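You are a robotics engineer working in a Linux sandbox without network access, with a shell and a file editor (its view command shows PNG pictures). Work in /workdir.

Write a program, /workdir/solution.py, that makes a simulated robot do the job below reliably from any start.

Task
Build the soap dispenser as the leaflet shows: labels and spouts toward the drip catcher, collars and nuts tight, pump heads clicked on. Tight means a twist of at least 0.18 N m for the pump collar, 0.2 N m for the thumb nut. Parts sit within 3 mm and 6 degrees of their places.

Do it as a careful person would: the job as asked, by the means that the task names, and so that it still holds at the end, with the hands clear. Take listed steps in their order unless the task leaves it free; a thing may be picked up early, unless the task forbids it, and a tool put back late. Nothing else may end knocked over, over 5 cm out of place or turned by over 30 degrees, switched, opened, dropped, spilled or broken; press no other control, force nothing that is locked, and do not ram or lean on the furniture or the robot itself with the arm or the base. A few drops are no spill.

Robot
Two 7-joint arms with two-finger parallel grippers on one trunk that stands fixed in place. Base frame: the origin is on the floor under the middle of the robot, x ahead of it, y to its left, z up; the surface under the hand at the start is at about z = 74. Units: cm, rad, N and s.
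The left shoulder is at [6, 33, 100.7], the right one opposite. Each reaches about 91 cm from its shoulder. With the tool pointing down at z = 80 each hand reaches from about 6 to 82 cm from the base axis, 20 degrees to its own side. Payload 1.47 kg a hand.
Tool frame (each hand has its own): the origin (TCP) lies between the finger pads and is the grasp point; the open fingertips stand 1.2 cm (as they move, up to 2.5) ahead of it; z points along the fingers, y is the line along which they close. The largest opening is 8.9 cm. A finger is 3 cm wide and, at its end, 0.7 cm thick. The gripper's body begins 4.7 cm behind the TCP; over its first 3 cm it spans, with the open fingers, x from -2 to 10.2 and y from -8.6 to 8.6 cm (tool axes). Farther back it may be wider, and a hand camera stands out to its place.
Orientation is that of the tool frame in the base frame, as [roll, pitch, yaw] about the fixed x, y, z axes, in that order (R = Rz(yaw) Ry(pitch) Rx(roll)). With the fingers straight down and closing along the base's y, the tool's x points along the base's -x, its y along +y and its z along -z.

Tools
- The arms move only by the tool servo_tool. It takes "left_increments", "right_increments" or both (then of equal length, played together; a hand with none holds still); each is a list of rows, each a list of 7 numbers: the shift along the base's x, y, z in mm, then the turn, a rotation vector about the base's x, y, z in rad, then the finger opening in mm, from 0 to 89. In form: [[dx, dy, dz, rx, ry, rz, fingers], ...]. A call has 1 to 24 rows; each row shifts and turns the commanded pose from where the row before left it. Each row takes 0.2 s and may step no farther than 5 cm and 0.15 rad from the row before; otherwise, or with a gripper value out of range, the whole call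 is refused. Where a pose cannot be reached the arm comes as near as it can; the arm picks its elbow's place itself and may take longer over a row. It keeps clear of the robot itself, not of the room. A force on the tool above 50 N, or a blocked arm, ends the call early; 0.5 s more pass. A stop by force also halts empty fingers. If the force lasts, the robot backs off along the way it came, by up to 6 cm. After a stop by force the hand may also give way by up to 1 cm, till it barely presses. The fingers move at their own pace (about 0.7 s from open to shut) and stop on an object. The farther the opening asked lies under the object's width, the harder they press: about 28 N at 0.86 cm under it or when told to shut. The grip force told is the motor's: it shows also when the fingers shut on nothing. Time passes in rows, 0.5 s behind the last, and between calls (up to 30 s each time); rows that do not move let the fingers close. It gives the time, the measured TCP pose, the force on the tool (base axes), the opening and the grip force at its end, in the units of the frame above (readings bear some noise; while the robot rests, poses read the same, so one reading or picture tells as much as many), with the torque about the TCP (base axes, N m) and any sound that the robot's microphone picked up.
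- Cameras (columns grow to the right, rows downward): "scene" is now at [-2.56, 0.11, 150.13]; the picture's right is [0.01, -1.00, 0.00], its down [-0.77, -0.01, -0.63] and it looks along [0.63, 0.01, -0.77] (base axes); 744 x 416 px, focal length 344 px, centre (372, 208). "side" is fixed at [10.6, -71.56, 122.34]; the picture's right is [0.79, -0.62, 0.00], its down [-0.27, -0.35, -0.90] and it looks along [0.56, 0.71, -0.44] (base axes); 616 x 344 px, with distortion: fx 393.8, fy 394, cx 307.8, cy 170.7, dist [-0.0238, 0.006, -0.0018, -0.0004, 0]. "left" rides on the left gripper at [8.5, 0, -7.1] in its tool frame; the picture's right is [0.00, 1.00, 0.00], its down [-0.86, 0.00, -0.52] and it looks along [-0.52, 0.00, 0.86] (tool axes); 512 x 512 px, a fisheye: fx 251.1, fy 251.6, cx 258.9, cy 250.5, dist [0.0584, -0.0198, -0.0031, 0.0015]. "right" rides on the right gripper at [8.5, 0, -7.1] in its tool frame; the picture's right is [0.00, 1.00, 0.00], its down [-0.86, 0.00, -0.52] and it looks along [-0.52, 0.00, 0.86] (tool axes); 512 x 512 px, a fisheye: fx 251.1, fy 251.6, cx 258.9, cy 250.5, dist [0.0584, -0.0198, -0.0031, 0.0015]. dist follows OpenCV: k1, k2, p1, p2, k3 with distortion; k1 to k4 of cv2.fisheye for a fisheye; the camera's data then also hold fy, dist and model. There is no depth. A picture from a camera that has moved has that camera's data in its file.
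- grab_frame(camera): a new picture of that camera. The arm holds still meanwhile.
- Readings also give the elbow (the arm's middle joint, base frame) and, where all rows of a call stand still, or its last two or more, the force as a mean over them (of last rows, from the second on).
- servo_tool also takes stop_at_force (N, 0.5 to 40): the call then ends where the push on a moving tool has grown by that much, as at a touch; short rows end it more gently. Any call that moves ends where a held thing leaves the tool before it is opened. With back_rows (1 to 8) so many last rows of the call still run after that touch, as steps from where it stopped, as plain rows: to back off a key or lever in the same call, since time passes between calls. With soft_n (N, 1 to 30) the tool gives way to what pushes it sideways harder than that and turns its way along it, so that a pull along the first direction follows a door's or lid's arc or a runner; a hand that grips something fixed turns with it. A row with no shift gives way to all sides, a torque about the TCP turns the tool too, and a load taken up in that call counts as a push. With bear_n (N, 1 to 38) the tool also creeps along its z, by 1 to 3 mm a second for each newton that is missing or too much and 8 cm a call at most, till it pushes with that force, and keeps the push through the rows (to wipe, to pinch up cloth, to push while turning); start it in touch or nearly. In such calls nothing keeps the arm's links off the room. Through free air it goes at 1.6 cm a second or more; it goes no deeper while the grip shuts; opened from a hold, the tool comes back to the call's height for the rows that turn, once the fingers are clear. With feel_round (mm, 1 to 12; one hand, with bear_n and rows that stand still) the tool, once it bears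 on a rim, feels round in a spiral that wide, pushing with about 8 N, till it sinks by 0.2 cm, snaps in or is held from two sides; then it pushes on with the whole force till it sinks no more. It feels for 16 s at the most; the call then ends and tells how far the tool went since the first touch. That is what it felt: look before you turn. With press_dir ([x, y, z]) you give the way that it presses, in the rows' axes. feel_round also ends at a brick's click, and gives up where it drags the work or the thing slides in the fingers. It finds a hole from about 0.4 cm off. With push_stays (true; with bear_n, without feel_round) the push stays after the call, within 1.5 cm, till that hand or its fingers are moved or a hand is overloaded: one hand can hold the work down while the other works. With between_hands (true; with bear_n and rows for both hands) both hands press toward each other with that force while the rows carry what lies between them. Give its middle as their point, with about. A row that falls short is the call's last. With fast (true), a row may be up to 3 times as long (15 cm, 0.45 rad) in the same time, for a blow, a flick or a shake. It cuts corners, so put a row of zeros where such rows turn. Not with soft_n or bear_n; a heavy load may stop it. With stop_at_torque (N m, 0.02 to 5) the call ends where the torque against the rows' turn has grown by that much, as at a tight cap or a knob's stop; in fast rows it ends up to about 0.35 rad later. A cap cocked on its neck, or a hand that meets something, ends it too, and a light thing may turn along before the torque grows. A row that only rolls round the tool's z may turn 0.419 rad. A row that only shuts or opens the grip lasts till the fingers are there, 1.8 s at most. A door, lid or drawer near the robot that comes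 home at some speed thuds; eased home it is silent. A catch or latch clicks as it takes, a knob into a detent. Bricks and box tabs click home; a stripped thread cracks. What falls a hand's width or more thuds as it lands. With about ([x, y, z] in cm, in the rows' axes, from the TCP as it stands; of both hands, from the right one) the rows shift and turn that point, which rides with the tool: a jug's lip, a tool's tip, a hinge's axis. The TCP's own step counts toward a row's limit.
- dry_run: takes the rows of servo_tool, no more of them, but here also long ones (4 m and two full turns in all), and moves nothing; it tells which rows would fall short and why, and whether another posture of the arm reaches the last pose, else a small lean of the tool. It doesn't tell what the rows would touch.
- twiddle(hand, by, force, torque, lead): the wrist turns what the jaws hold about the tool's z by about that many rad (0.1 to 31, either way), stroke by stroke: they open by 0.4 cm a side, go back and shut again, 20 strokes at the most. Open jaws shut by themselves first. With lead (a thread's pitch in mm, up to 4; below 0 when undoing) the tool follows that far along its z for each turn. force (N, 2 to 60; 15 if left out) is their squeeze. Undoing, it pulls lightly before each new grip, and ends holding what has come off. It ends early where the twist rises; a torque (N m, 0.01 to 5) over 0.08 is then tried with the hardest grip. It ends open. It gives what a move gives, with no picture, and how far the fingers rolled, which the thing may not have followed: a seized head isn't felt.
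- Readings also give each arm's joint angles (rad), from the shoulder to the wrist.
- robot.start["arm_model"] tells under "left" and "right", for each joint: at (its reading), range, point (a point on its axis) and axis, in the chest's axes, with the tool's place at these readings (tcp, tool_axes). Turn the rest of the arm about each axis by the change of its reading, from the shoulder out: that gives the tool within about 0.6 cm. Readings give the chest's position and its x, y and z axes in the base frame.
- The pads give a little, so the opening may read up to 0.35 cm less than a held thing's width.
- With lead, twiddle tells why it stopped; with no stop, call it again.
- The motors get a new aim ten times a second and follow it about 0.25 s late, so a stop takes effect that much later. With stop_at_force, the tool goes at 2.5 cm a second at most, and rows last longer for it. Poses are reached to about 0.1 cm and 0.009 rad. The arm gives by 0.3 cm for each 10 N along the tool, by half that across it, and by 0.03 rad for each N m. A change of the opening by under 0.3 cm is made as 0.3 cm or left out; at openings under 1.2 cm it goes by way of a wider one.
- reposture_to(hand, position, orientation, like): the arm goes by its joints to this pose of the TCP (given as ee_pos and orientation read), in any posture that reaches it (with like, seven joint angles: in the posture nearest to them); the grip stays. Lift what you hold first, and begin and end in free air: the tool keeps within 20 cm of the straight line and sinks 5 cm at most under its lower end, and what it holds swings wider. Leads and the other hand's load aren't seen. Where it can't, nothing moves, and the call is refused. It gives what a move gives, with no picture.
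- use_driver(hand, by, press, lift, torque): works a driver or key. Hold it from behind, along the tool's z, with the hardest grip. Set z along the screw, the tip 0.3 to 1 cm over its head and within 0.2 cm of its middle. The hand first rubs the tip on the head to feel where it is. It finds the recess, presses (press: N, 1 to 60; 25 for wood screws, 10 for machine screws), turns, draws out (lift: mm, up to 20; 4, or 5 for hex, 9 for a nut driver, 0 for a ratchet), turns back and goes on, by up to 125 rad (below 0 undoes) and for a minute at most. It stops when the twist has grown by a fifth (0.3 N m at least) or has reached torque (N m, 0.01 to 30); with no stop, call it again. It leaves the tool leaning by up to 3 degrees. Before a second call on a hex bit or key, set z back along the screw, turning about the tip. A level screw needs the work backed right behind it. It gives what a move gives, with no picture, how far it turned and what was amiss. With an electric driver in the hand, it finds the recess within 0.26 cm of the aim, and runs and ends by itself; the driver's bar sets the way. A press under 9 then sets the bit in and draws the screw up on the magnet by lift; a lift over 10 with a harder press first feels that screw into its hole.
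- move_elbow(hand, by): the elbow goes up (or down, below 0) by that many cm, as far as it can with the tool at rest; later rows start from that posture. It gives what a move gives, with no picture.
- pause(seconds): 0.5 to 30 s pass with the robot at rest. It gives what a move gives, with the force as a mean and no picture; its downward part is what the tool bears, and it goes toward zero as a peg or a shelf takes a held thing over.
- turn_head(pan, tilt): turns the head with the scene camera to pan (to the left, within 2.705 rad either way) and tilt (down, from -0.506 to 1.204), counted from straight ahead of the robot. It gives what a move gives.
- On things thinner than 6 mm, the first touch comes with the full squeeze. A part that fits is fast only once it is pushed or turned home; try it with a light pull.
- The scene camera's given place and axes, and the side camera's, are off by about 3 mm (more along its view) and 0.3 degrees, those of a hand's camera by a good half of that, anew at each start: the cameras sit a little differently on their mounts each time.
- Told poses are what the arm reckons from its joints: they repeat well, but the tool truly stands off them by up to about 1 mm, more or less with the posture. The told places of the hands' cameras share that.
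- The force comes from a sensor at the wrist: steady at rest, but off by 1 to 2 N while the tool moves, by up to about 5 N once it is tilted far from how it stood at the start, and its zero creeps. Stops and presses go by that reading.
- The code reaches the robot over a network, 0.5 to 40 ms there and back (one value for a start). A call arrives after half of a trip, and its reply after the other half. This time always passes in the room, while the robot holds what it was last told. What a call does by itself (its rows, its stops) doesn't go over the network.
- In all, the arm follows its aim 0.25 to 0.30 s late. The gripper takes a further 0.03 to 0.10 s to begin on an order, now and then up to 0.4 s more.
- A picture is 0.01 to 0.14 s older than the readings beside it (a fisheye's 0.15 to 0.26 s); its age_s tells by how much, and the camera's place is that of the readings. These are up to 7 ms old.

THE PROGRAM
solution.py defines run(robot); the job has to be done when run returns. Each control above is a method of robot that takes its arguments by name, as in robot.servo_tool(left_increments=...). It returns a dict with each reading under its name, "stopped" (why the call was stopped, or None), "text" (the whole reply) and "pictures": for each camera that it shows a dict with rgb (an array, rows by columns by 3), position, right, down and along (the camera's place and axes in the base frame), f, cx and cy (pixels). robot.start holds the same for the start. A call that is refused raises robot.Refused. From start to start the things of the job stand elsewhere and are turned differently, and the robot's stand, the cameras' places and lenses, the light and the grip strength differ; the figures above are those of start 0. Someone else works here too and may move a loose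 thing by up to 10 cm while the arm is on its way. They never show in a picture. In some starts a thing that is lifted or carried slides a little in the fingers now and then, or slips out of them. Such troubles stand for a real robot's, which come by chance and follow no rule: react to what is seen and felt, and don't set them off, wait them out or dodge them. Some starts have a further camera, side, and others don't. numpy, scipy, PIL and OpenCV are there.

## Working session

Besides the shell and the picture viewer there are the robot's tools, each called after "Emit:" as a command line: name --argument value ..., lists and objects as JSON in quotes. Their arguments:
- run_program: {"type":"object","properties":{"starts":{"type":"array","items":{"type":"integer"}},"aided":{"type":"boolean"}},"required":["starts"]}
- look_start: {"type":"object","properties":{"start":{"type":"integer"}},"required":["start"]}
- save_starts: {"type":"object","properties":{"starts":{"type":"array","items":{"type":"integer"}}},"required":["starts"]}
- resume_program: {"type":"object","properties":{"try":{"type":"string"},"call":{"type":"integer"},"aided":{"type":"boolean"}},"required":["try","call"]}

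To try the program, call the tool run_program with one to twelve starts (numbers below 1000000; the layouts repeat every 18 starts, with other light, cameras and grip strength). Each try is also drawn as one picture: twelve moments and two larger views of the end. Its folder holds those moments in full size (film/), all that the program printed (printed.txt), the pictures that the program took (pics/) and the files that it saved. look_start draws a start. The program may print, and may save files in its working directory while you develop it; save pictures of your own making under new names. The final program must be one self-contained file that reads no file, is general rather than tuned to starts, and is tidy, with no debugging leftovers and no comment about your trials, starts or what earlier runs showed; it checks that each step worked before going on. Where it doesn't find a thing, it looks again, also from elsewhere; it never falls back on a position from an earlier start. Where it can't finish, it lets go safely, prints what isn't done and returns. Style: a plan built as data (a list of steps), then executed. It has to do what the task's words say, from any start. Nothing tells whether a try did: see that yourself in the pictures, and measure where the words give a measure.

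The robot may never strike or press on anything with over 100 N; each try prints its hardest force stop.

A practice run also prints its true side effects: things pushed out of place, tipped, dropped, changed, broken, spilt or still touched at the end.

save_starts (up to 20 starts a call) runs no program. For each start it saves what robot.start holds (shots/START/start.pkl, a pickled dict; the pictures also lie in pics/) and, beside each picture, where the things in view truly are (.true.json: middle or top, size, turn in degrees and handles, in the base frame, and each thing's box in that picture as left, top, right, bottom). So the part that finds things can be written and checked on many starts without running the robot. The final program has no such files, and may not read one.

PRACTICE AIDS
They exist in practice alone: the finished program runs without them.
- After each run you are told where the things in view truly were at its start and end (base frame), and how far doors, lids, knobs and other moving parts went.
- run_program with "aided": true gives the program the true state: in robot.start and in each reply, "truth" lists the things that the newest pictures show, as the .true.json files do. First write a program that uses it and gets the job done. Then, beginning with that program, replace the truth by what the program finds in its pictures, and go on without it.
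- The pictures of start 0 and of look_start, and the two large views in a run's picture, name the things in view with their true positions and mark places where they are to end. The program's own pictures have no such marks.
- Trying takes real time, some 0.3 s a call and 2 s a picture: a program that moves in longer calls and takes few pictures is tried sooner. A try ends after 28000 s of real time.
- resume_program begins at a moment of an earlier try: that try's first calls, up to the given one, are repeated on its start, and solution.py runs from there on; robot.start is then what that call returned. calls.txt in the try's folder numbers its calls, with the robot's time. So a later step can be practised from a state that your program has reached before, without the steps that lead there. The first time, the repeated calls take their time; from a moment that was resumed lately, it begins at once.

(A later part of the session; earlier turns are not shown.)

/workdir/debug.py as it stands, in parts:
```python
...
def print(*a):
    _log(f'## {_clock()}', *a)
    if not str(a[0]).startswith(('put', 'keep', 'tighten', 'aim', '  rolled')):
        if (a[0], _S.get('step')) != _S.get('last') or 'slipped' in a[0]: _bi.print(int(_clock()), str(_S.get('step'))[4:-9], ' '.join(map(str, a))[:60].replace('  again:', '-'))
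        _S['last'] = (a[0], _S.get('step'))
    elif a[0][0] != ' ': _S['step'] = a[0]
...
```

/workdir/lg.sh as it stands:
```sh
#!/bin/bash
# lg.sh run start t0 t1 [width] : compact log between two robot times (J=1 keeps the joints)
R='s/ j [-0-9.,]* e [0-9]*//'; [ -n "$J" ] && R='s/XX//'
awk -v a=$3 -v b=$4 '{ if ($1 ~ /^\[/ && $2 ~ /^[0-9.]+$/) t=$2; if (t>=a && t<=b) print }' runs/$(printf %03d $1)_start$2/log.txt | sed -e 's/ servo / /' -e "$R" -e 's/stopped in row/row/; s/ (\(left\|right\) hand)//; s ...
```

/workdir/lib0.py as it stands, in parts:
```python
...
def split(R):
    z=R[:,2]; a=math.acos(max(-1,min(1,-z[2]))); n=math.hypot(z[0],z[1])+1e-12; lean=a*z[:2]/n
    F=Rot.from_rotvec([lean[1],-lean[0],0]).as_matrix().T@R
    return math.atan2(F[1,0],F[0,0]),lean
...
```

```bash
cd /workdir && ./lg.sh 29 12 1180 1400 200 | head -90
```

```text
1182.3 r n10  p 69.98,-12.5,95.28 a 1,-0.1,0.3 F 0.6,-0.3,0.1 w 3.84
  look v106 right
   confirm thumb nut m0.79 s1.00 (70.00,-12.48,85.40 y0.0 t0.0) -> (69.92,-12.52,85.40 y0.0 t0.0) TRUE [70.0, -12.5] z[85.4, 86.8] y136.0 t0
   base m0.51 s0.32 (69.99,0.00,74.00 y0.1 t0.0)
## 1182.3 put the left thumb nut in place
   plan thumb nut 0.1s 2.5 r True (69.99,12.52,86.00 y-45.0 t0.0) [90. 25. -0.] 45
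1187.9 r n24  p 45.42,-37.27,84.56 a 90,25.2,0.3 F 0.5,-0.2,0.4 w 3.84
1188.7 r n1  p 45.43,-37.27,84.58 a 90,25.2,0.3 F 0.6,-0.2,0.4 w 3.84
  look v107 right
   pin thumb nut True m0.85 s1.00 (45.57,-36.93,74.40 y0.0 t0.0) TRUE [45.6, -36.9] z[74.4, 75.8] y179.0 t0
1190.3 r n5  p 45.6,-37.15,83.53 a 90,25.2,0.3 F 0.5,-0.2,0.3 w 3.84
1195.7 r n24 stop=6 p 45.62,-37.17,77.66 a 90,24.7,-0.2 F 0.5,-0.3,0.3 w 3.84
1196.6 r n2 stop=6 p 45.63,-37.16,77.54 a 90,24.7,-0.2 F 0.5,-0.3,0.3 w 3.84
   lower over 0.00 goal [ 45.57 -37.19  77.54]
  look v108 right
   pin thumb nut True m0.73 s1.00 (45.57,-36.97,74.40 y0.0 t0.0) TRUE [45.6, -36.9] z[74.4, 75.8] y179.0 t0
1198.2 r n3  p 45.63,-37.16,77.53 a 90,24.7,-0.2 F 0.6,-0.2,0.3 w 2.48
  look v109 right
   pin thumb nut True m0.77 s0.66 (45.55,-36.93,74.40 y0.0 t0.0) TRUE [45.6, -36.9] z[74.4, 75.8] y-180.0 t0
1199.7 r n9  p 45.62,-37.16,83.87 a 89.9,24.6,-0.4 F 0.2,-0.3,0.4 w 0.0 row 6: the held thing left the tool
## 1199.7   again: it slipped out of the fingers
1201.2 r n3  p 45.59,-37.16,83.88 a 90,24.7,-0.2 F 0.6,-0.1,0 w 1.48
1206.6 r n24  p 45.6,-36.51,96.61 a -5,18.2,0 F 0.6,-0.2,0.2 w 1.48
1208.3 r n3  p 45.61,-36.51,96.61 a -5,18.2,0 F 0.6,-0.2,0.2 w 8.88
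  look v110 right
1211.3 r n12  p 30.89,-26.64,97.27 a 14.4,12.1,0.1 F 0.7,-0.3,0.2 w 8.88
  look v111 right
1214.6 r n13  p 31.43,-45.83,97.29 a -26.7,12.2,-0 F 0.5,-0.2,0.1 w 8.88
  look v112 right
   refind thumb nut True  1s (47.72,-31.05,74.19 y0.5 t7.9) TRUE [46.2, -38.8] z[74.4, 76.9] y-144.0 t90
   plan thumb nut 1.4s 8.4 r False (55.00,23.00,74.00 y30.0 t0.0) [30. 38.  1.] 60
1222.3 r n22  p 47.2,-31.61,84.3 a 30.6,37.7,1 F 0.4,-0.4,0.2 w 3.96
1226.8 r n20  p 41.95,-45.96,105.96 a -0,14.9,-0.2 F 0.7,-0.2,0.2 w 3.96
1227.6 r repos n0  p 41.95,-45.95,105.96 a -0.1,14.9,-0.2 F 0.7,0,0.1 w 3.96
1232.2 r n20  p 47.24,-31.61,84.32 a 30.6,37.9,1.1 F 0.6,-0.4,0.3 w 3.96
  look v113 right
   pin thumb nut True m0.56 s0.49 (47.47,-31.27,74.19 y0.5 t7.9) TRUE [46.2, -38.8] z[74.4, 76.9] y-144.0 t90
1233.8 r n5  p 46.87,-31.81,83.3 a 30.6,37.9,1.2 F 0.5,-0.2,0.2 w 3.96
1239.2 r n24 stop=6 p 46.86,-31.73,77.44 a 30.6,37.9,1.2 F 0.7,-0.1,0.3 w 3.96
1240.1 r n2 stop=6 p 46.88,-31.72,77.3 a 30.6,37.9,1.2 F 0.6,-0.1,0.3 w 3.96
   lower over 0.03 goal [ 46.84 -31.7   77.27]
  look v114 right
   pin thumb nut True m0.58 s0.65 (47.64,-31.18,74.19 y0.5 t7.9) TRUE [46.2, -38.8] z[74.4, 76.9] y-144.0 t90
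1241.7 r n3  p 46.89,-31.73,77.34 a 30.6,38,1.1 F 1,-0.4,1.7 w 2.4
  look v115 right
   pin thumb nut True m0.62 s0.25 (47.57,-31.11,74.19 y0.5 t7.9) TRUE [46.2, -38.7] z[74.4, 76.9] y-141.0 t90
1244.1 r n9  p 46.89,-31.72,84.36 a 30.5,37.9,1.1 F 0.6,-0.3,-0.1 w 2.4
1249.5 r n24  p 53.17,19.38,81.15 a 60.1,30.5,-0.1 F 0.5,-0.2,0.3 w 2.4
1250.5 r n2  p 53.18,19.39,81.2 a 60.1,30.5,-0.1 F 0.6,-0.2,0.3 w 2.4
  look v116 right
   sinking NUT 0.11
   held thumb nut  (53.31,19.87,77.96 y29.9 t0.5) TRUE [70.0, -12.5] z[85.4, 86.8] y136.0 t0
1252.9 r n9  p 54.92,22.43,81.25 a 60,29.8,0.1 F 0.4,-0.3,0.1 w 2.4
1258.4 r n24 stop=5 p 54.89,22.52,77.2 a 60.5,30.2,0.3 F 0.6,0,0.7 w 2.4 row 24: TOUCH
   lower over -0.04 goal [54.89 22.53 77.24]
1259.8 r n3  p 54.89,22.52,77.2 a 60.5,30.2,0.3 F 0.5,0,0.3 w 4.0
1262.3 r n10  p 54.88,22.46,84.16 a 60.4,30.2,0.3 F 0.6,0,0.1 w 4.0
  look v117 right
   confirm thumb nut m0.45 s1.00 (55.00,23.00,74.00 y30.0 t0.0) -> (55.03,22.95,74.00 y30.0 t0.0) TRUE [70.0, -12.5] z[85.4, 86.8] y136.0 t0
   base m0.37 s0.18 (69.74,0.41,74.00 y0.0 t0.0)
   plan thumb nut 0.2s 0.1 l True (69.99,12.52,86.00 y15.0 t0.0) [-45.   0.   0.] -60
1268.0 r n24  p 43.71,-36.57,106.02 a 8.5,17.2,0.2 F 0.7,0.3,0.2 w 4.0
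1269.8 r n6  p 41.92,-46.06,106.02 a -0.1,14.8,-0.1 F 0.6,0,0.2 w 4.0
1274.5 l n21  p 55,22.93,83.68 a -45,-0.1,0.1 F -0.2,-0.4,0.4 w 3.96
  look v118 left
   pin thumb nut True m0.43 s1.00 (55.06,23.21,74.00 y30.0 t0.0) TRUE [70.0, -12.5] z[85.4, 86.8] y136.0 t0
1276.2 l n5  p 55.08,23.17,82.69 a -45,-0.1,0.1 F -0.2,-0.2,0.5 w 3.96
1280.7 l n24 stop=6 p 55.13,23.17,78.01 a -45,-0.1,0 F -0.5,-0.4,1.6 w 4.0 row 20: TOUCH
   lower over 1.27 goal [55.06 23.21 76.74]
## 1280.7   again: the fingers met something on the way down
1283.2 l n10  p 55.08,23.2,85.02 a -45,-0.1,0.1 F -0.1,-0.3,0.1 w 3.96
1287.2 l n17  p 56.19,24.03,96.09 a -10.1,23.8,-0.1 F -0.1,-0.1,0.2 w 3.96
1289.1 l n3  p 56.2,24.03,96.08 a -10.1,23.7,-0.1 F -0.2,-0.2,0.2 w 8.88
  look v119 left
1292.1 l n12  p 40.8,34.87,96.82 a 3.2,15.6,-0 F -0.2,-0.1,0.3 w 8.88
  look v120 left
1295.3 l n13  p 41.92,13.91,96.55 a -27.8,18.6,-0.2 F -0.2,-0.5,0.3 w 8.88
  look v121 left
   refind thumb nut False  2s (55.06,23.21,74.00 y30.0 t0.0) TRUE [70.0, -12.5] z[85.4, 86.8] y136.0 t0
1300.8 l n16  p 63.6,33.92,103.84 a 1.1,26.4,-0.1 F -0.2,-0.4,0.2 w 8.88
  look v122 left
1304.5 l n15  p 38.64,14.97,104.78 a -28.8,16.6,-0.1 F -0.3,-0.2,0.1 w 8.88
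  look v123 left
1308.1 l n15  p 42,46.06,105.99 a -0,15.1,-0.2 F -0.3,-0.4,0.1 w 8.88
1311.2 r n13  p 54.88,-30.3,104.24 a 3.1,22.6,-0.3 F 0.5,0,0.2 w 4.0
1312.8 r n3  p 54.88,-30.3,104.24 a 3.1,22.6,-0.3 F 0.5,-0.1,0.2 w 8.88
  look v124 right
1316.4 r n15  p 64.39,-3.86,103.68 a 26.5,28.7,0.2 F 0.5,0,0.3 w 8.88
  look v125 right
1320.0 r n15  p 36.83,-13.39,104.77 a 32.7,16.3,-0.1 F 0.4,-0.1,0.1 w 8.88
```

```bash
cd /workdir && ./lg.sh 29 13 1035 1345 210 | head -130
```

```text
1038.8 r n18  p 50.96,-39.9,84.49 a 75.1,20.1,-0.1 F -1.8,0.1,0.5 w 4.06
  look v099 right
   pin thumb nut True m0.85 s1.00 (51.03,-39.73,74.40 y0.0 t0.0) TRUE [51.0, -39.7] z[74.4, 75.8] y170.0 t0
1040.4 r n5  p 50.99,-39.89,83.57 a 75.1,20.1,-0.1 F -1.6,0.3,0.5 w 4.06
1045.7 r n24 stop=6 p 51,-39.96,77.64 a 75.1,20.1,-0.1 F -1.2,0.3,0.4 w 4.06
1046.6 r n2 stop=6 p 50.98,-39.94,77.53 a 75.1,20.1,-0.1 F -1.3,0.4,0.5 w 4.06
   lower over 0.03 goal [ 50.98 -39.92  77.5 ]
  look v100 right
   pin thumb nut True m0.73 s1.00 (51.02,-39.71,74.40 y0.0 t0.0) TRUE [51.0, -39.7] z[74.4, 75.8] y170.0 t0
1048.0 r n3  p 50.98,-39.94,77.54 a 75.1,20.1,-0.1 F -1.3,0.6,0.8 w 2.53
  look v101 right
   pin thumb nut True m0.73 s0.64 (51.04,-39.73,74.40 y0.0 t0.0) TRUE [51.0, -39.7] z[74.4, 75.8] y164.0 t1
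1050.4 r n9  p 50.97,-39.93,84.5 a 75.1,20.1,-0.1 F -1.5,0,-0.2 w 2.53
1055.9 r n24  p 50.85,7.83,93.52 a 49.2,19.8,-0.2 F -1.3,-0.1,0.2 w 2.53
1057.2 r n12  p 53.08,14.97,93.5 a 45,19.9,-0.3 F -1.1,-0.4,0.6 w 0.0 heard: thud row 5: the held thing left the tool
## 1057.2   again: it slipped out of the fingers
1058.6 r n3  p 53.06,14.99,93.52 a 45.1,20,-0.3 F -1.4,0,0.6 w 1.47
1063.9 r n24  p 42.03,-46,106.01 a 0.1,15.1,-0.1 F -1,-0.1,0.6 w 1.47
1064.8 r n2  p 42.03,-46.01,106 a 0.2,15.1,-0.2 F -1,0,0.7 w 1.47
1068.8 l n17  p 54.53,16.63,96.06 a -18.5,23.8,-0.1 F 1.8,0.2,1.2 w 6.24
1070.1 l n3  p 54.53,16.63,96.06 a -18.5,23.8,-0.1 F 1.9,0.1,1.2 w 8.83
  look v102 left
1073.1 l n12  p 38.9,28.05,97.02 a -8.9,14.4,-0.1 F 1.3,-0.1,1.1 w 8.83
  look v103 left
1076.2 l n13  p 40.81,6.44,96.44 a -37.5,20.3,-0 F 1.8,0.2,0.9 w 8.83
  look v104 left
   refind thumb nut True  1s (42.96,6.07,74.00 y0.0 t0.0) TRUE [42.9, 6.1] z[74.0, 75.4] y-46.0 t180
   plan thumb nut 0.2s 0.1 l True (65.01,17.53,86.00 y-0.0 t0.0) [-60.   0.   0.] -60
1081.7 l n16  p 42.99,6.03,83.75 a -60,0,0.3 F 0.5,-0.1,1 w 4.0
  look v105 left
   pin thumb nut True m0.54 s1.00 (43.08,5.86,74.00 y0.0 t0.0) TRUE [42.9, 6.1] z[74.0, 75.4] y-46.0 t180
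1083.2 l n5  p 43.04,5.81,82.78 a -60,-0.2,-0.1 F 0.4,-0.2,0.7 w 4.0
1088.6 l n24 stop=6 p 43.08,5.82,76.87 a -60,-0.2,-0.1 F 0.7,-0.2,0.9 w 4.0
1089.5 l n2 stop=6 p 43.08,5.8,76.69 a -60,-0.1,-0.1 F 0.6,-0.2,0.9 w 4.0
   lower over -0.05 goal [43.08  5.86 76.74]
  look v106 left
   pin thumb nut True m0.50 s1.00 (43.15,5.64,74.00 y0.0 t0.0) TRUE [42.9, 6.1] z[74.0, 75.4] y-46.0 t180
1091.1 l n3  p 43.08,5.8,76.69 a -60,-0.1,-0.1 F 0.6,-0.2,0.9 w 2.69
  look v107 left
   pin thumb nut True m0.39 s0.65 (43.15,5.58,74.00 y0.0 t0.0) TRUE [43.0, 6.1] z[74.0, 75.4] y-46.0 t180
1093.4 l n9  p 43.07,5.83,83.72 a -60,-0.2,-0.1 F 0.6,-0.2,0.2 w 2.69
1097.6 l n18  p 63.2,20.76,91.08 a -60,-0.1,-0.1 F 0.4,-0.2,0.3 w 2.69
  look v108 left
   sinking NUT -0.01
   held thumb nut  (63.27,20.54,88.39 y0.0 t0.0) TRUE [63.1, 21.1] z[88.4, 89.8] y-46.0 t180
1100.1 l n9  p 64.97,17.66,91.07 a -60,-0.1,-0.1 F 0.5,-0.1,0.4 w 2.69
1104.0 l n23 stop=5 p 65.02,17.69,89.22 a -60,-0.1,-0.1 F 0.6,-0.2,1.2 w 2.69 row 17: TOUCH
   lower over 0.53 goal [64.93 17.69 88.69]
  look v109 left
   sinking NUT -0.01
   held thumb nut  (65.09,17.47,86.53 y0.0 t0.0) TRUE [64.9, 18.0] z[86.5, 88.0] y-46.0 t180
1116.3 l n3 bear=8 feel=3 p 64.54,18.81,88.33 a -61.3,-0.4,-0.1 F 1.1,0.7,1.8 w 2.5 the left tool went since the first touch: [-0.49, 1.14, -0.89] row 3: it sank and bears again, or is held from two sides
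1117.7 l n4 stop=4 p 64.52,18.71,88.39 a -61.3,-0.3,-0.1 F 0.7,-0.3,0.4 w 2.5
   lower over -0.30 goal [64.54 18.81 88.69]
1119.0 l n3  p 64.51,18.7,88.38 a -61.3,-0.3,-0.1 F 0.5,-0.4,0.8 w 4.0
1121.5 l n10  p 64.56,18.74,95.4 a -61.3,-0.3,-0.2 F 0.5,-0.2,0.8 w 4.0
  look v110 left
1125.5 l n17  p 54.26,18.9,94.52 a -16.3,23.5,0.2 F 1.9,0,1.6 w 4.0
1127.1 l n3  p 54.26,18.9,94.53 a -16.3,23.5,0.2 F 1.9,-0.1,1.6 w 8.9
  look v111 left
1129.4 l n9  p 57.19,25.17,94.45 a -8.6,24.2,-0.1 F 1.9,0.1,1.5 w 8.9
  look v112 left
## 1129.4   again: the thumb nut didn't stay where it was put
1132.0 l n10  p 67,18.47,95.73 a -13.4,28,0.3 F 2.2,0.1,1.6 w 8.9
  look v113 left
1135.0 l n12  p 51.63,29.83,96.31 a -3.9,21.1,0.1 F 1.7,-0.1,1.4 w 8.9
  look v114 left
1138.2 l n13  p 52.87,7.82,95.97 a -28.1,25,-0.3 F 2.4,0.4,1.2 w 8.9
  look v115 left
   refind thumb nut True  2s (64.39,18.99,84.98 y-0.3 t1.1) TRUE [64.4, 19.0] z[85.4, 86.9] y-62.0 t180
   plan thumb nut 1.5s 4.1 l False (60.00,33.00,74.00 y90.0 t0.0) [-90.  11.   1.] -0
1145.8 l n18  p 64.19,19.09,94.9 a -90.3,10.5,0.8 F 1.1,0.1,0.6 w 3.97
  look v116 left
   pin thumb nut True m0.61 s0.95 (64.39,18.95,84.98 y-0.3 t1.1) TRUE [64.4, 19.0] z[85.4, 86.9] y-62.0 t180
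1147.4 l n5  p 64.21,19.05,93.95 a -90.3,10.5,0.8 F 1,0.1,0.5 w 3.97
1152.8 l n24 stop=6 p 64.26,19.07,88.03 a -90.3,10.5,0.7 F 1.1,0,0.5 w 3.97
1153.7 l n2 stop=6 p 64.27,19.09,87.95 a -90.3,10.5,0.8 F 1.1,0.2,0.6 w 3.97
   lower over 0.02 goal [64.35 19.07 87.93]
  look v117 left
   pin thumb nut True m0.56 s0.93 (64.46,18.89,84.98 y-0.3 t1.1) TRUE [64.4, 19.0] z[85.4, 86.9] y-62.0 t180
1155.1 l n3  p 64.25,19.09,88.02 a -90.3,10.5,0.7 F 0.8,0.3,2.3 w 2.69
  look v118 left
   pin thumb nut True m0.55 s0.63 (64.29,18.92,84.98 y-0.3 t1.1) TRUE [64.3, 19.0] z[85.4, 86.9] y-60.0 t178
1157.5 l n9  p 64.26,19.05,94.9 a -90.3,10.5,0.8 F 0.9,0.1,-0.1 w 2.69
1162.8 l n24  p 56.36,32.97,81.05 a -0.1,10,-0.1 F 1.1,-0.3,0.7 w 2.69
  look v119 left
   sinking NUT -0.08
   held thumb nut  (56.50,32.97,78.00 y89.9 t0.1) TRUE [56.5, 33.0] z[78.4, 79.9] y30.0 t178
1164.6 l n6  p 59.81,32.94,81.11 a -0.1,10,-0.1 F 1,-0.1,0.5 w 2.69
1170.0 l n24 stop=5 p 59.85,32.94,76.76 a -0.1,10,-0.1 F 0.5,0,3 w 2.69
1171.0 l n8 stop=5 p 59.84,32.95,76.76 a -0.1,10,-0.1 F 0.8,0,1.6 w 2.69 row 3: TOUCH
   lower over -0.29 goal [59.86 33.   77.05]
1172.3 l n3  p 59.83,32.95,76.76 a -0.1,10,-0.1 F 1,-0.1,1.1 w 3.97
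1174.9 l n10  p 59.83,33,83.71 a -0.1,10,-0.1 F 1.2,-0.1,1.1 w 3.97
  look v120 left
   confirm thumb nut m0.68 s1.00 (60.00,33.00,74.00 y90.0 t0.0) -> (60.15,32.96,74.00 y90.0 t0.0) TRUE [60.0, 33.0] z[74.0, 75.4] y32.0 t180
   base m0.62 s0.27 (65.11,5.08,74.00 y0.7 t0.0)
   plan thumb nut 0.2s 0.1 l True (65.01,17.53,86.00 y60.0 t0.0) [-30.   0.   0.] -60
1178.4 l n13  p 60.17,33,83.75 a -29.7,-0,-0.1 F 0.6,-0.5,0.9 w 3.97
  look v121 left
   pin thumb nut True m0.53 s1.00 (60.18,32.82,74.00 y90.0 t0.0) TRUE [60.0, 33.0] z[74.0, 75.4] y32.0 t180
1180.0 l n5  p 60.19,32.86,82.69 a -29.7,-0,-0.1 F 0.6,-0.3,1 w 3.97
1185.3 l n24 stop=6 p 60.21,32.81,76.93 a -30.2,0,-0.1 F 0.5,-0.2,0.9 w 3.97
1186.2 l n2 stop=6 p 60.25,32.82,76.71 a -30.2,0,-0.1 F 0.7,-0.2,0.9 w 3.97
   lower over -0.03 goal [60.18 32.82 76.74]
  look v122 left
   pin thumb nut True m0.47 s1.00 (60.34,32.74,74.00 y90.0 t0.0) TRUE [60.0, 33.0] z[74.0, 75.4] y32.0 t180
1187.6 l n3  p 60.25,32.81,76.71 a -30.2,0,-0.1 F 0.8,-0.3,0.7 w 2.69
  look v123 left
   pin thumb nut True m0.51 s0.65 (60.42,32.74,74.00 y90.0 t0.0) TRUE [60.0, 33.0] z[74.0, 75.4] y31.0 t180
1190.0 l n9  p 60.13,32.79,83.75 a -30.2,0,-0.1 F 0.8,-0.2,0.4 w 2.69
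1193.3 l n14  p 63.15,20.72,91.12 a -60.2,-0.2,-0.1 F 0.6,-0.1,0.4 w 2.69
  look v124 left
   sinking NUT 0.05
   held thumb nut  (63.26,20.59,88.41 y60.0 t0.2) TRUE [63.0, 21.0] z[88.4, 89.8] y1.0 t180
1195.8 l n9  p 64.87,17.59,91.15 a -60.2,-0.2,-0.1 F 0.6,-0.3,0.3 w 2.69
1199.8 l n24 stop=5 p 64.93,17.59,89.26 a -60.2,-0.2,-0.2 F 0.6,-0.2,1 w 2.69 row 18: TOUCH
   lower over 0.55 goal [64.88 17.61 88.71]
  look v125 left
   sinking NUT 0.10
   held thumb nut  (65.04,17.45,86.55 y60.0 t0.3) TRUE [64.8, 17.9] z[86.5, 88.0] y1.0 t180
1213.4 l n3 bear=8 feel=3 p 64.88,18.89,88.54 a -60.2,-0.2,-0.1 F 1,0.1,0.7 w 2.5 the left tool went since the first touch: [-0.11, 1.31, -0.71] row 3: it sank and bears again, or is held from two sides
1214.7 l n4 stop=4 p 64.88,18.9,88.53 a -60.2,-0.2,-0.1 F 0.7,0,2.3 w 2.5
   lower over -0.18 goal [64.88 18.89 88.71]
1216.0 l n3  p 64.85,18.91,88.45 a -60.2,-0.2,-0.1 F 0.9,-0.2,0.7 w 4.0 heard: thud
1218.6 l n10  p 64.81,18.89,95.42 a -60.2,-0.2,-0.1 F 0.8,-0.4,0.8 w 4.0
  look v126 left
1222.5 l n17  p 54.21,18.84,94.5 a -16.2,23.1,0 F 2.3,0.2,1.4 w 4.0
1224.1 l n3  p 54.25,18.85,94.55 a -16.2,23.5,0.1 F 2,0.1,1.3 w 8.9
  look v127 left
```

```bash
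cd /workdir && cat slips.py; for r in 017 018 019 020 021 022 023 024 029; do for d in runs/${r}_start*; do [ -f $d/log.txt ] && python - "$d" <<'E'
import sys,re
L=open(sys.argv[1]+'/log.txt').read().split('\n'); step=''; ev=[]; t=0
for l in L:
    m=re.match(r'\[\d+\] ([\d.]+) ',l)
    if m: t=float(m.group(1))
    m=re.match(r'## [\d.]+ (put|keep|tighten|aim) (.*)',l)
    if m: step=m.group(2).replace('the ','').replace(' in place','').replace(' in reach','')
    if 'left the tool' in l and l.startswith('['): ev.append(f'{t:.0f}:{step}')
    if 'SLID' in l: ev.append(f'{t:.0f}:slid {step}')
if ev: print(sys.argv[1][5:], f'T{t:.0f}', ev)
E
done; done 2>&1 | cut -c1-220
```

```text
import glob,re,sys
for run in sys.argv[1:]:
  for d in sorted(glob.glob(f'runs/{int(run):03d}_start*'),key=lambda d:int(d.split('start')[1])):
    L=open(d+'/log.txt').read().split('\n'); n=0; ev=[]; last=None; t=0; lastpin=None
    for i,l in enumerate(L):
        m=re.match(r'\[\d+\] ([\d.]+) ',l)
        if m: t=float(m.group(1))
        if l.startswith('   plan'): pl=True
        m=re.match(r'   pin (.*?) (True|False)',l)
        if m:
            lastpin=m.group(1)
            if 'again: it has been moved' in ''.join(L[i:i+2]) or 'things have moved' in ''.join(L[i:i+4]): ev.append(f'move#{n+1}:{lastpin}')
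        if 'held' in l[:8] and last!='h': n+=1; last='h'
        if l.startswith('   pin'): last='p'
        if 'SLID' in l: ev.append(f'slide#{n}:{lastpin}')
        if 'again: it slipped' in l: n+=1; ev.append(f'SLIP#{n}:{lastpin}@{t:.0f}')
    print(run,d.split('start')[1],'lifts',n,*ev)
017_start0 T262 ['126:slid drip catcher']
017_start1 T1302 ['124:slid drip catcher', '355:slid shampoo tube']
017_start10 T1268 ['134:slid drip catcher']
017_start2 T346 ['130:slid drip catcher', '193:conditioner bottle']
017_start3 T1318 ['742:lock bar']
017_start4 T545 ['146:slid drip catcher']
017_start7 T162 ['128:slid drip catcher']
017_start8 T1096 ['147:slid drip catcher']
017_start9 T1275 ['128:slid drip catcher']
020_start7 T847 ['247:shampoo bottle', '276:shampoo bottle']
022_start2 T463 ['236:slid shampoo bottle']
022_start7 T539 ['168:shampoo bottle', '510:slid body wash tube']
023_start11 T1419 ['320:slid body wash bottle']
023_start12 T1405 ['127:drip catcher', '232:conditioner bottle', '265:conditioner bottle', '470:slid body wash tube']
023_start2 T746 ['122:drip catcher']
023_start3 T1320 ['990:left thumb nut']
023_start7 T1445 ['182:shampoo bottle']
024_start6 T1054 ['533:conditioner bottle']
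029_start1 T1543 ['112:drip catcher', '254:conditioner bottle', '361:body wash bottle']
029_start10 T1426 ['153:drip catcher']
029_start12 T2070 ['267:shampoo bottle', '435:slid body wash bottle', '1200:left thumb nut']
029_start13 T1530 ['270:shampoo tube', '1057:left thumb nut', '1279:left thumb nut']
029_start2 T1303 ['226:body wash bottle']
029_start3 T1563 ['177:shampoo bottle', '367:conditioner bottle']
029_start7 T1499 ['157:shampoo bottle', '236:shampoo bottle']
```

```bash
cd /workdir && cat src/b_shape.py src/d_parts.py
```

```text
# ---------------------------------------------------------------- shapes

def box_points(low, high, spacing):
    """Points all over the faces of a box."""
    axes = [np.linspace(a, b, math.ceil((b - a) / spacing) + 1) for a, b in zip(low, high)]
    points = np.stack(np.meshgrid(*axes), -1).reshape(-1, 3)
    return points[((points == low) | (points == high)).any(1)]


@dataclass(frozen=True)
class Prism:
    """An upright prism on a rectangle with rounded corners; a cylinder if they take it all."""
    half_x: float
    half_y: float
    corner: float
    foot: float
    top: float
    x: float = 0.0
    y: float = 0.0

    def gap(self, points):
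        """Level distance from the wall, below 0 inside."""
        q = np.abs(points[..., :2] - (self.x, self.y)) - (self.half_x, self.half_y) + self.corner
        return np.linalg.norm(np.maximum(q, 0), axis=-1) + np.minimum(q.max(-1), 0) - self.corner

    def holds(self, points, slack):
        z = points[..., 2]
        return (self.gap(points) < slack) & (z > self.foot - slack) & (z < self.top + slack)

    def distance(self, points, margin):
        """How near the nearest point comes to the prism, widened by the margin."""
        level = self.gap(points) - margin
        height = np.maximum(self.foot - points[:, 2], points[:, 2] - self.top)
        return (np.hypot(np.maximum(level, 0), np.maximum(height, 0))
                + np.minimum(np.maximum(level, height), 0)).min()

    def skin(self):
        points = box_points((-self.half_x, -self.half_y, self.foot), (self.half_x, self.half_y, self.top), 1.4)
        if self.corner == self.half_x:
            points[:, :2] /= np.maximum(np.hypot(*points[:, :2].T) / self.corner, 1)[:, None]
        return points + (self.x, self.y, 0)

    def rim(self, z, inside=0):
        """Edge samples (point, direction, sign) round the wall; inside: +1 lighter, -1 darker."""
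        if self.corner == self.half_x == self.half_y:
            angles = np.linspace(0, 2 * math.pi, int(10 + 12 * self.corner), endpoint=False)
            rows = [(*(self.corner * heading(a)), *heading(a + math.pi / 2)) for a in angles]
        else:
            rows = []
            for side in range(4):
                out, half = (self.half_x, self.half_y)[::-1 if side % 2 else 1]
                half -= self.corner + min(0.3, half / 2)
                normal, along = heading(side * math.pi / 2), heading((side + 1) * math.pi / 2)
                rows += [(*(out * normal + s * along), *along)
                         for s in np.linspace(-half, half, int(2 + 3.5 * math.sqrt(half)))]
        return np.column_stack([rows, np.full(len(rows), inside)]) + (self.x, self.y, z, 0, 0, 0, 0)

    def flanks(self, eye):
        """Edge samples on the two upright outlines that are seen from the eye."""
        if self.gap(eye) < 0.1:
            return np.zeros((0, 7))
        angles = np.linspace(0.01, 2 * math.pi, 72)
        normals = np.column_stack([np.cos(angles), np.sin(angles)])
        core = np.array([self.half_x, self.half_y]) - self.corner
        wall = np.sign(normals) * core + normals * self.corner + (self.x, self.y)
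        sight = np.arctan2(*(wall - eye[:2]).T[::-1]) - bearing((self.x, self.y) - eye[:2])
        height = self.top - self.foot
        levels = self.foot + height * np.linspace(0.15, 0.85, int(1 + 2.5 * math.sqrt(height)))
        return np.array([(*wall[pick(wrap(sight))], z, 0, 0, 1, 0)
                         for pick in (np.argmin, np.argmax) for z in levels])


class Pebble(Prism):
    """A box that is rounded along all its edges."""

    @cached_property
    def core(self):
        half = np.array([self.half_x, self.half_y, (self.top - self.foot) / 2])
        return np.array([self.x, self.y, self.foot + half[2]]), half - self.corner

    def holds(self, points, slack):
        middle, half = self.core
        return np.linalg.norm(np.maximum(np.abs(points - middle) - half, 0), axis=-1) < self.corner + slack

    def flanks(self, eye):
        """Edge samples all round the outline that is seen from the eye."""
        (middle, half), rows = self.core, []
        for axis, first, second, side in product(range(3), *[(-1, 1)] * 3):
            along, u, v = np.roll(np.eye(3), -axis, 0) * [[1], [first], [second]]
            edge = middle + half * (u + v)
            sight = (eye - edge) @ np.array([u, v]).T
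            angle = wrap(bearing(sight) + side * math.acos(min(1.0, self.corner / np.linalg.norm(sight))))
            if 0 <= angle <= math.pi / 2:
                edge = edge + self.corner * (u * math.cos(angle) + v * math.sin(angle))
                rows += [(*(edge + s * half * along), *along, 0) for s in np.linspace(-0.95, 0.95, 9)]
        return np.reshape(rows, (-1, 7))


def cylinder(radius, foot, top, x=0.0, y=0.0):
    return Prism(radius, radius, radius, foot, top, x, y)


def block(half_x, half_y, foot, top, x=0.0, y=0.0):
    return Prism(half_x, half_y, 0.0, foot, top, x, y)


def hidden(points, eye, solids):
    """Which points lie behind one of the solids."""
    ways = (eye - points)[..., None, :]
    steps = np.r_[np.geomspace(0.15, 2, 10), np.arange(2.6, 22, 0.7)][:, None]
    line = points[..., None, :] + ways * np.minimum(steps / np.linalg.norm(ways, axis=-1, keepdims=True), 1)
    out = np.zeros(points.shape[:-1], bool)
    for solid in solids:
        out |= solid.holds(line, -0.03).any(-1)
    return out


def meets(solids, poses, eye, rays):
    """By pose of the solids and ray from the eye: whether the ray meets the box round one of them."""
    back = inverse(poses)
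    start = (back[:, :3] @ np.r_[eye, 1])[..., None].astype(np.float32)
    pace = 1 / (back[:, :3, :3].astype(np.float32) @ rays.T.astype(np.float32) + 1e-9)
    out = False
    for skin in (solid.skin().astype(np.float32) for solid in solids):
        one, other = ((end[:, None] - start) * pace for end in (skin.min(0), skin.max(0)))
        out = out | (np.minimum(one, other).max(1) < np.maximum(one, other).min(1))
    return out


@dataclass(frozen=True, eq=False)
class Shape:
    """Solids with their edges, in a frame at the middle of the thing's foot."""
    solids: tuple
    rims: tuple
    outlined: tuple = ()
    opaque: bool = True
    soft_rims: tuple = ()      # good for finding the thing, too soft to measure by

    @cached_property
    def skin(self):
        return np.vstack([solid.skin() for solid in self.solids])

    @cached_property
    def radius(self):
        return np.hypot(*self.skin[:, :2].T).max()

    @cached_property
    def height(self):
        return self.skin[:, 2].max()

    def edges(self, eye):
        rows = np.vstack([*self.rims, *(self.solids[i].flanks(eye) for i in self.outlined)])
        return rows[~hidden(rows[:, :3], eye, self.solids)] if self.opaque else rows


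@dataclass(frozen=True, eq=False)
class Tipped(Shape):
    """A shape that has fallen over: the standing one's frame has this attitude in a level frame."""
    standing: Shape = None
    attitude: np.ndarray = None

    @cached_property
    def skin(self):
        return apply(self.attitude, self.standing.skin)

    def edges(self, eye):
        rows = self.standing.edges(apply(inverse(self.attitude), eye))
        return np.column_stack([apply(self.attitude, rows[:, :3]), rows[:, 3:6] @ self.attitude[:3, :3].T, rows[:, 6]])


def tipped(shape, attitude):
    skins = [apply(attitude, solid.skin()) for solid in shape.solids]
    solids = tuple(block(*(high - low)[:2] / 2, low[2], high[2], *(high + low)[:2] / 2)
                   for low, high in ((skin.min(0), skin.max(0)) for skin in skins))
    fallen = Tipped(solids, (), standing=shape, attitude=attitude)
    return replace(fallen, rims=(fallen.edges(200 * UP),))


# ---------------------------------------------------------------- the things of the job (cm)

TRAY_FLOOR = 0.4
RACK_FLOOR = 0.6
PITCH = 7.0
POST_Y = 12.5
WELL_X = -6.1
POCKET_FLOOR = 1.2


@dataclass(frozen=True)
class Tint:
    """Ranges of brightness, redness and blueness, as logs against the table's wood."""
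    light: tuple
    red: tuple = (-0.21, -0.12)
    blue: tuple = (0.2, 0.38)

    def likeness(self, colours):
        low, high = np.array([self.light, self.red, self.blue]).T
        excess = np.maximum(np.maximum(low - colours, colours - high), 0) / (0.2, 0.05, 0.07)
        return np.exp(-(excess ** 2).sum(-1))


BROWN = Tint((-1.3, -0.55), (0.25, 0.45), (-0.45, -0.05))
CREAM = Tint((0.0, 0.5), (-0.14, -0.09), (0.1, 0.19))
GREEN = Tint((-1.1, -0.1), (-0.7, -0.35), (-0.1, 0.15))
GLARING = (Tint((-1.5, 0.1), (0.12, 0.5), (-0.5, 0.05)), replace(CREAM, light=(-0.4, 0.7)),     # the same, lying
           Tint((-1.5, 0.2), (-0.8, -0.29), (-0.1, 0.25)))
GOLD = Tint((-1.1, 0.7), (-0.2, 0.12), (-0.9, -0.2))
PALE = Tint((-0.05, 0.9))
GREY = Tint((-0.8, 0.9))
DARK = Tint((-1.8, -0.15), blue=(0.2, 0.45))


@dataclass(frozen=True, eq=False)
class Kind:
    """What a thing looks like. Face and beside are points on its top and just off it."""
    shape: Shape
    tint: Tint
    face: np.ndarray
    beside: np.ndarray
    period: float
    cell: float = 0.3
    standing: "Kind" = None    # for a part that has fallen over, its kind when upright

    @property
    def attitude(self):
        return self.shape.attitude if self.standing else np.eye(4)

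    @property
    def twists(self):
        return np.eye(6)[[0, 1, 5] if self.period else [0, 1]]


def spots(z, *prisms):
    return np.vstack([prism.rim(z)[:, :3] for prism in prisms])


def base_kind():
    pockets = [block(2.77, 2.77, 0, 3.2, 0, k * PITCH) for k in (-1, 0, 1)]
    plate = block(6.25, 14.5, 0, POCKET_FLOOR, -2.75)
    well, wall = block(2.1, 10.1, 0, 1.8, WELL_X), block(2.5, 10.55, 0, 1.8, WELL_X)
    posts = [cylinder(radius, 0, top, 0, y) for y in (-POST_Y, POST_Y)
             for radius, top in ((0.7, 10.55), (0.3, 12.65))]
    shape = Shape((block(3.2, 10.2, 0, 3.2), plate, wall, *posts),
                  (*(pocket.rim(3.2, -1) for pocket in pockets), well.rim(1.8, -1), wall.rim(1.8, 1),
                   plate.rim(POCKET_FLOOR, -1)))
    face = spots(POCKET_FLOOR, block(1, 9, 0, 0, WELL_X), *(block(5, 0.8, 0, 0, -2.75, y) for y in (-13, 13)))
    return Kind(shape, DARK, face, spots(POCKET_FLOOR, block(8, 16, 0, 0, -2.75)), 2 * math.pi)


def leaflet_kind():
    """An A3 sheet that leans back by 30 degrees on its stand."""
    sheet, slope = block(14.9, 21.0, 0, 0, 14.9).rim(0, 1), turn((0, -rad(60), 0))
    rim = np.column_stack([sheet[:, :3] @ slope.T + 0.55 * UP, sheet[:, 3:6] @ slope.T, sheet[:, 6]])
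    stairs = [block((20 - front) / 2, 21.3, 0, (front + 2) * math.sqrt(3), (20 + front) / 2)
              for front in np.arange(-0.5, 14, 1.5)]
    beside = block(0.4, 20, 0, 0, -1.2), block(1, 0.5, 0, 0, 1, -23), block(1, 0.5, 0, 0, 1, 23)
    return Kind(Shape(tuple(stairs), (rim,), opaque=False), PALE,
                spots(0.55, block(0.4, 20, 0, 0, 1.2)), spots(0.55, *beside), 2 * math.pi)


def tray_kind():
    walls = [block(0.15, 13, 0, 1.4, x) for x in (-9.85, 9.85)]
    walls += [block(10, 0.15, 0, 1.4, 0, y) for y in (-12.85, 12.85)]
    shape = Shape((block(10, 13, 0, TRAY_FLOOR), *walls), (Prism(9.72, 12.72, 1, 0, 0).rim(1.4, -1),))
    return Kind(shape, GREY, spots(1, block(9, 12, 0, 0)), spots(1, block(11, 14, 0, 0)), math.pi)


def rack_kind():
    """The tubes' rack is never searched for: it stands where they do."""
    shape = Shape((block(1.6, 8.0, 0, 5.3), block(3.1, 8.3, 0, 0.6)), ())
    return Kind(shape, BROWN, np.zeros((0, 3)), np.zeros((0, 3)), math.pi)


def bottle_kind(tint):
    body, neck = Pebble(2.67, 2.67, 0.38, 0.12, 9.2), cylinder(1.25, 9.2, 10.95)
    rims = neck.rim(10.95), cylinder(0.63, 0, 0).rim(10.95, -1)
    return Kind(Shape((body, neck), rims, (0, 1), soft_rims=(body.rim(9.0),)), tint,
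                spots(9.2, block(2.1, 2.1, 0, 0)), spots(9.2, block(3.5, 3.5, 0, 0)), math.pi / 2)


def tube_kind():
    stem, body, flange = cylinder(0.4, 11.3, 13.5), cylinder(0.7, 9.8, 11.3), cylinder(1.22, 9.5, 9.8)
    shape = Shape((stem, body, flange, cylinder(0.58, 6.7, 9.5), cylinder(0.28, 0, 6.7)),
                  (stem.rim(13.5), body.rim(11.3), flange.rim(9.8)), (0, 1, 3))
    return Kind(shape, PALE, spots(9.8, cylinder(0.9, 0, 0)), spots(9.8, cylinder(1.8, 0, 0)), 0, 0.15)


def ring_kind(tint, radius, foot, top, hole):
    ring = cylinder(radius, foot, top)
    shape = Shape((ring, cylinder(hole + 0.3, 0, top)),
                  (ring.rim(top), ring.rim(foot), cylinder(hole, 0, 0).rim(top)), (0,))
    return Kind(shape, tint, spots(top, cylinder((radius + hole) / 2, 0, 0)),
                spots(top, cylinder(radius + 0.6, 0, 0)), 0, 0.15)


def head_kind():
    cap, spout = cylinder(1.18, 0, 2.1), block(2.0, 0.35, 1.55, 2.0, -3.2)
    shape = Shape((cap, spout), (cap.rim(2.1), cap.rim(0), spout.rim(2.0), spout.rim(1.55)), (0,))
    return Kind(shape, DARK, spots(2.0, cylinder(0.7, 0, 0), block(1.7, 0.1, 0, 0, -3.2)),
                spots(2.0, block(3.9, 1.8, 0, 0, -2)), 2 * math.pi, 0.15)


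def bar_kind():
    plate = block(2.5, 14.0, 0, 0.9)
    holes = [cylinder(1.76, 0, 0, 0, k * PITCH) for k in (-1, 0, 1)]
    holes += [cylinder(0.34, 0, 0, 0, y) for y in (-POST_Y, POST_Y)]
    shape = Shape((plate,), (plate.rim(0.9), plate.rim(0), *(hole.rim(0.9) for hole in holes)))
    return Kind(shape, GREY, spots(0.9, *(block(1.6, 0.8, 0, 0, 0, y) for y in (-10.5, -3.5, 3.5, 10.5))),
                spots(0.9, block(3.4, 14.9, 0, 0)), math.pi)


def catcher_kind():
    dish = block(2.0, 10.0, 0, 1.6)
    shape = Shape((dish,), (dish.rim(1.6, 1), dish.rim(0), block(1.74, 9.75, 0, 0).rim(1.6, -1)))
    return Kind(shape, PALE, spots(1.6, block(0.8, 8.8, 0, 0)), spots(1.6, block(3.0, 11.0, 0, 0)), math.pi)


def fallen_bottle_kind(bottle, tint):
    shape = tipped(bottle.shape, frame((-4.66, 0, 2.67), turn((0, rad(90), 0))))
    face = spots(5.34, block(0.8, 2, 0, 0, -3.2), block(0.2, 2, 0, 0, 3.8))
    return Kind(shape, tint, face, spots(5.34, block(5.4, 3.5, 0, 0)), 2 * math.pi, standing=bottle)


def fallen_tube_kind(tube):
    """It rests on its tip and its flange."""
    shape = tipped(replace(tube.shape, outlined=(0, 1, 3, 4)), frame((-6.7, 0, 0.28), turn((0, rad(84.4), 0))))
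    return Kind(shape, PALE, spots(1.0, block(3, 0.2, 0, 0, 3.3)), spots(1.0, block(7.5, 1.7, 0, 0)),
                2 * math.pi, 0.2, tube)


BASE, LEAFLET, TRAY, RACK = base_kind(), leaflet_kind(), tray_kind(), rack_kind()
SHAMPOO, CONDITIONER, BODY_WASH = BOTTLES = tuple(map(bottle_kind, (BROWN, CREAM, GREEN)))
CATCHER, TUBE, BAR, HEAD = catcher_kind(), tube_kind(), bar_kind(), head_kind()
COLLAR, NUT = ring_kind(GREY, 1.59, 0, 1.7, 0.75), ring_kind(GOLD, 1.32, 0.45, 1.4, 0.33)
SMALL = (COLLAR, NUT, HEAD)
FALLEN = {TUBE: fallen_tube_kind(TUBE), **dict(zip(BOTTLES, map(fallen_bottle_kind, BOTTLES, GLARING)))}
```

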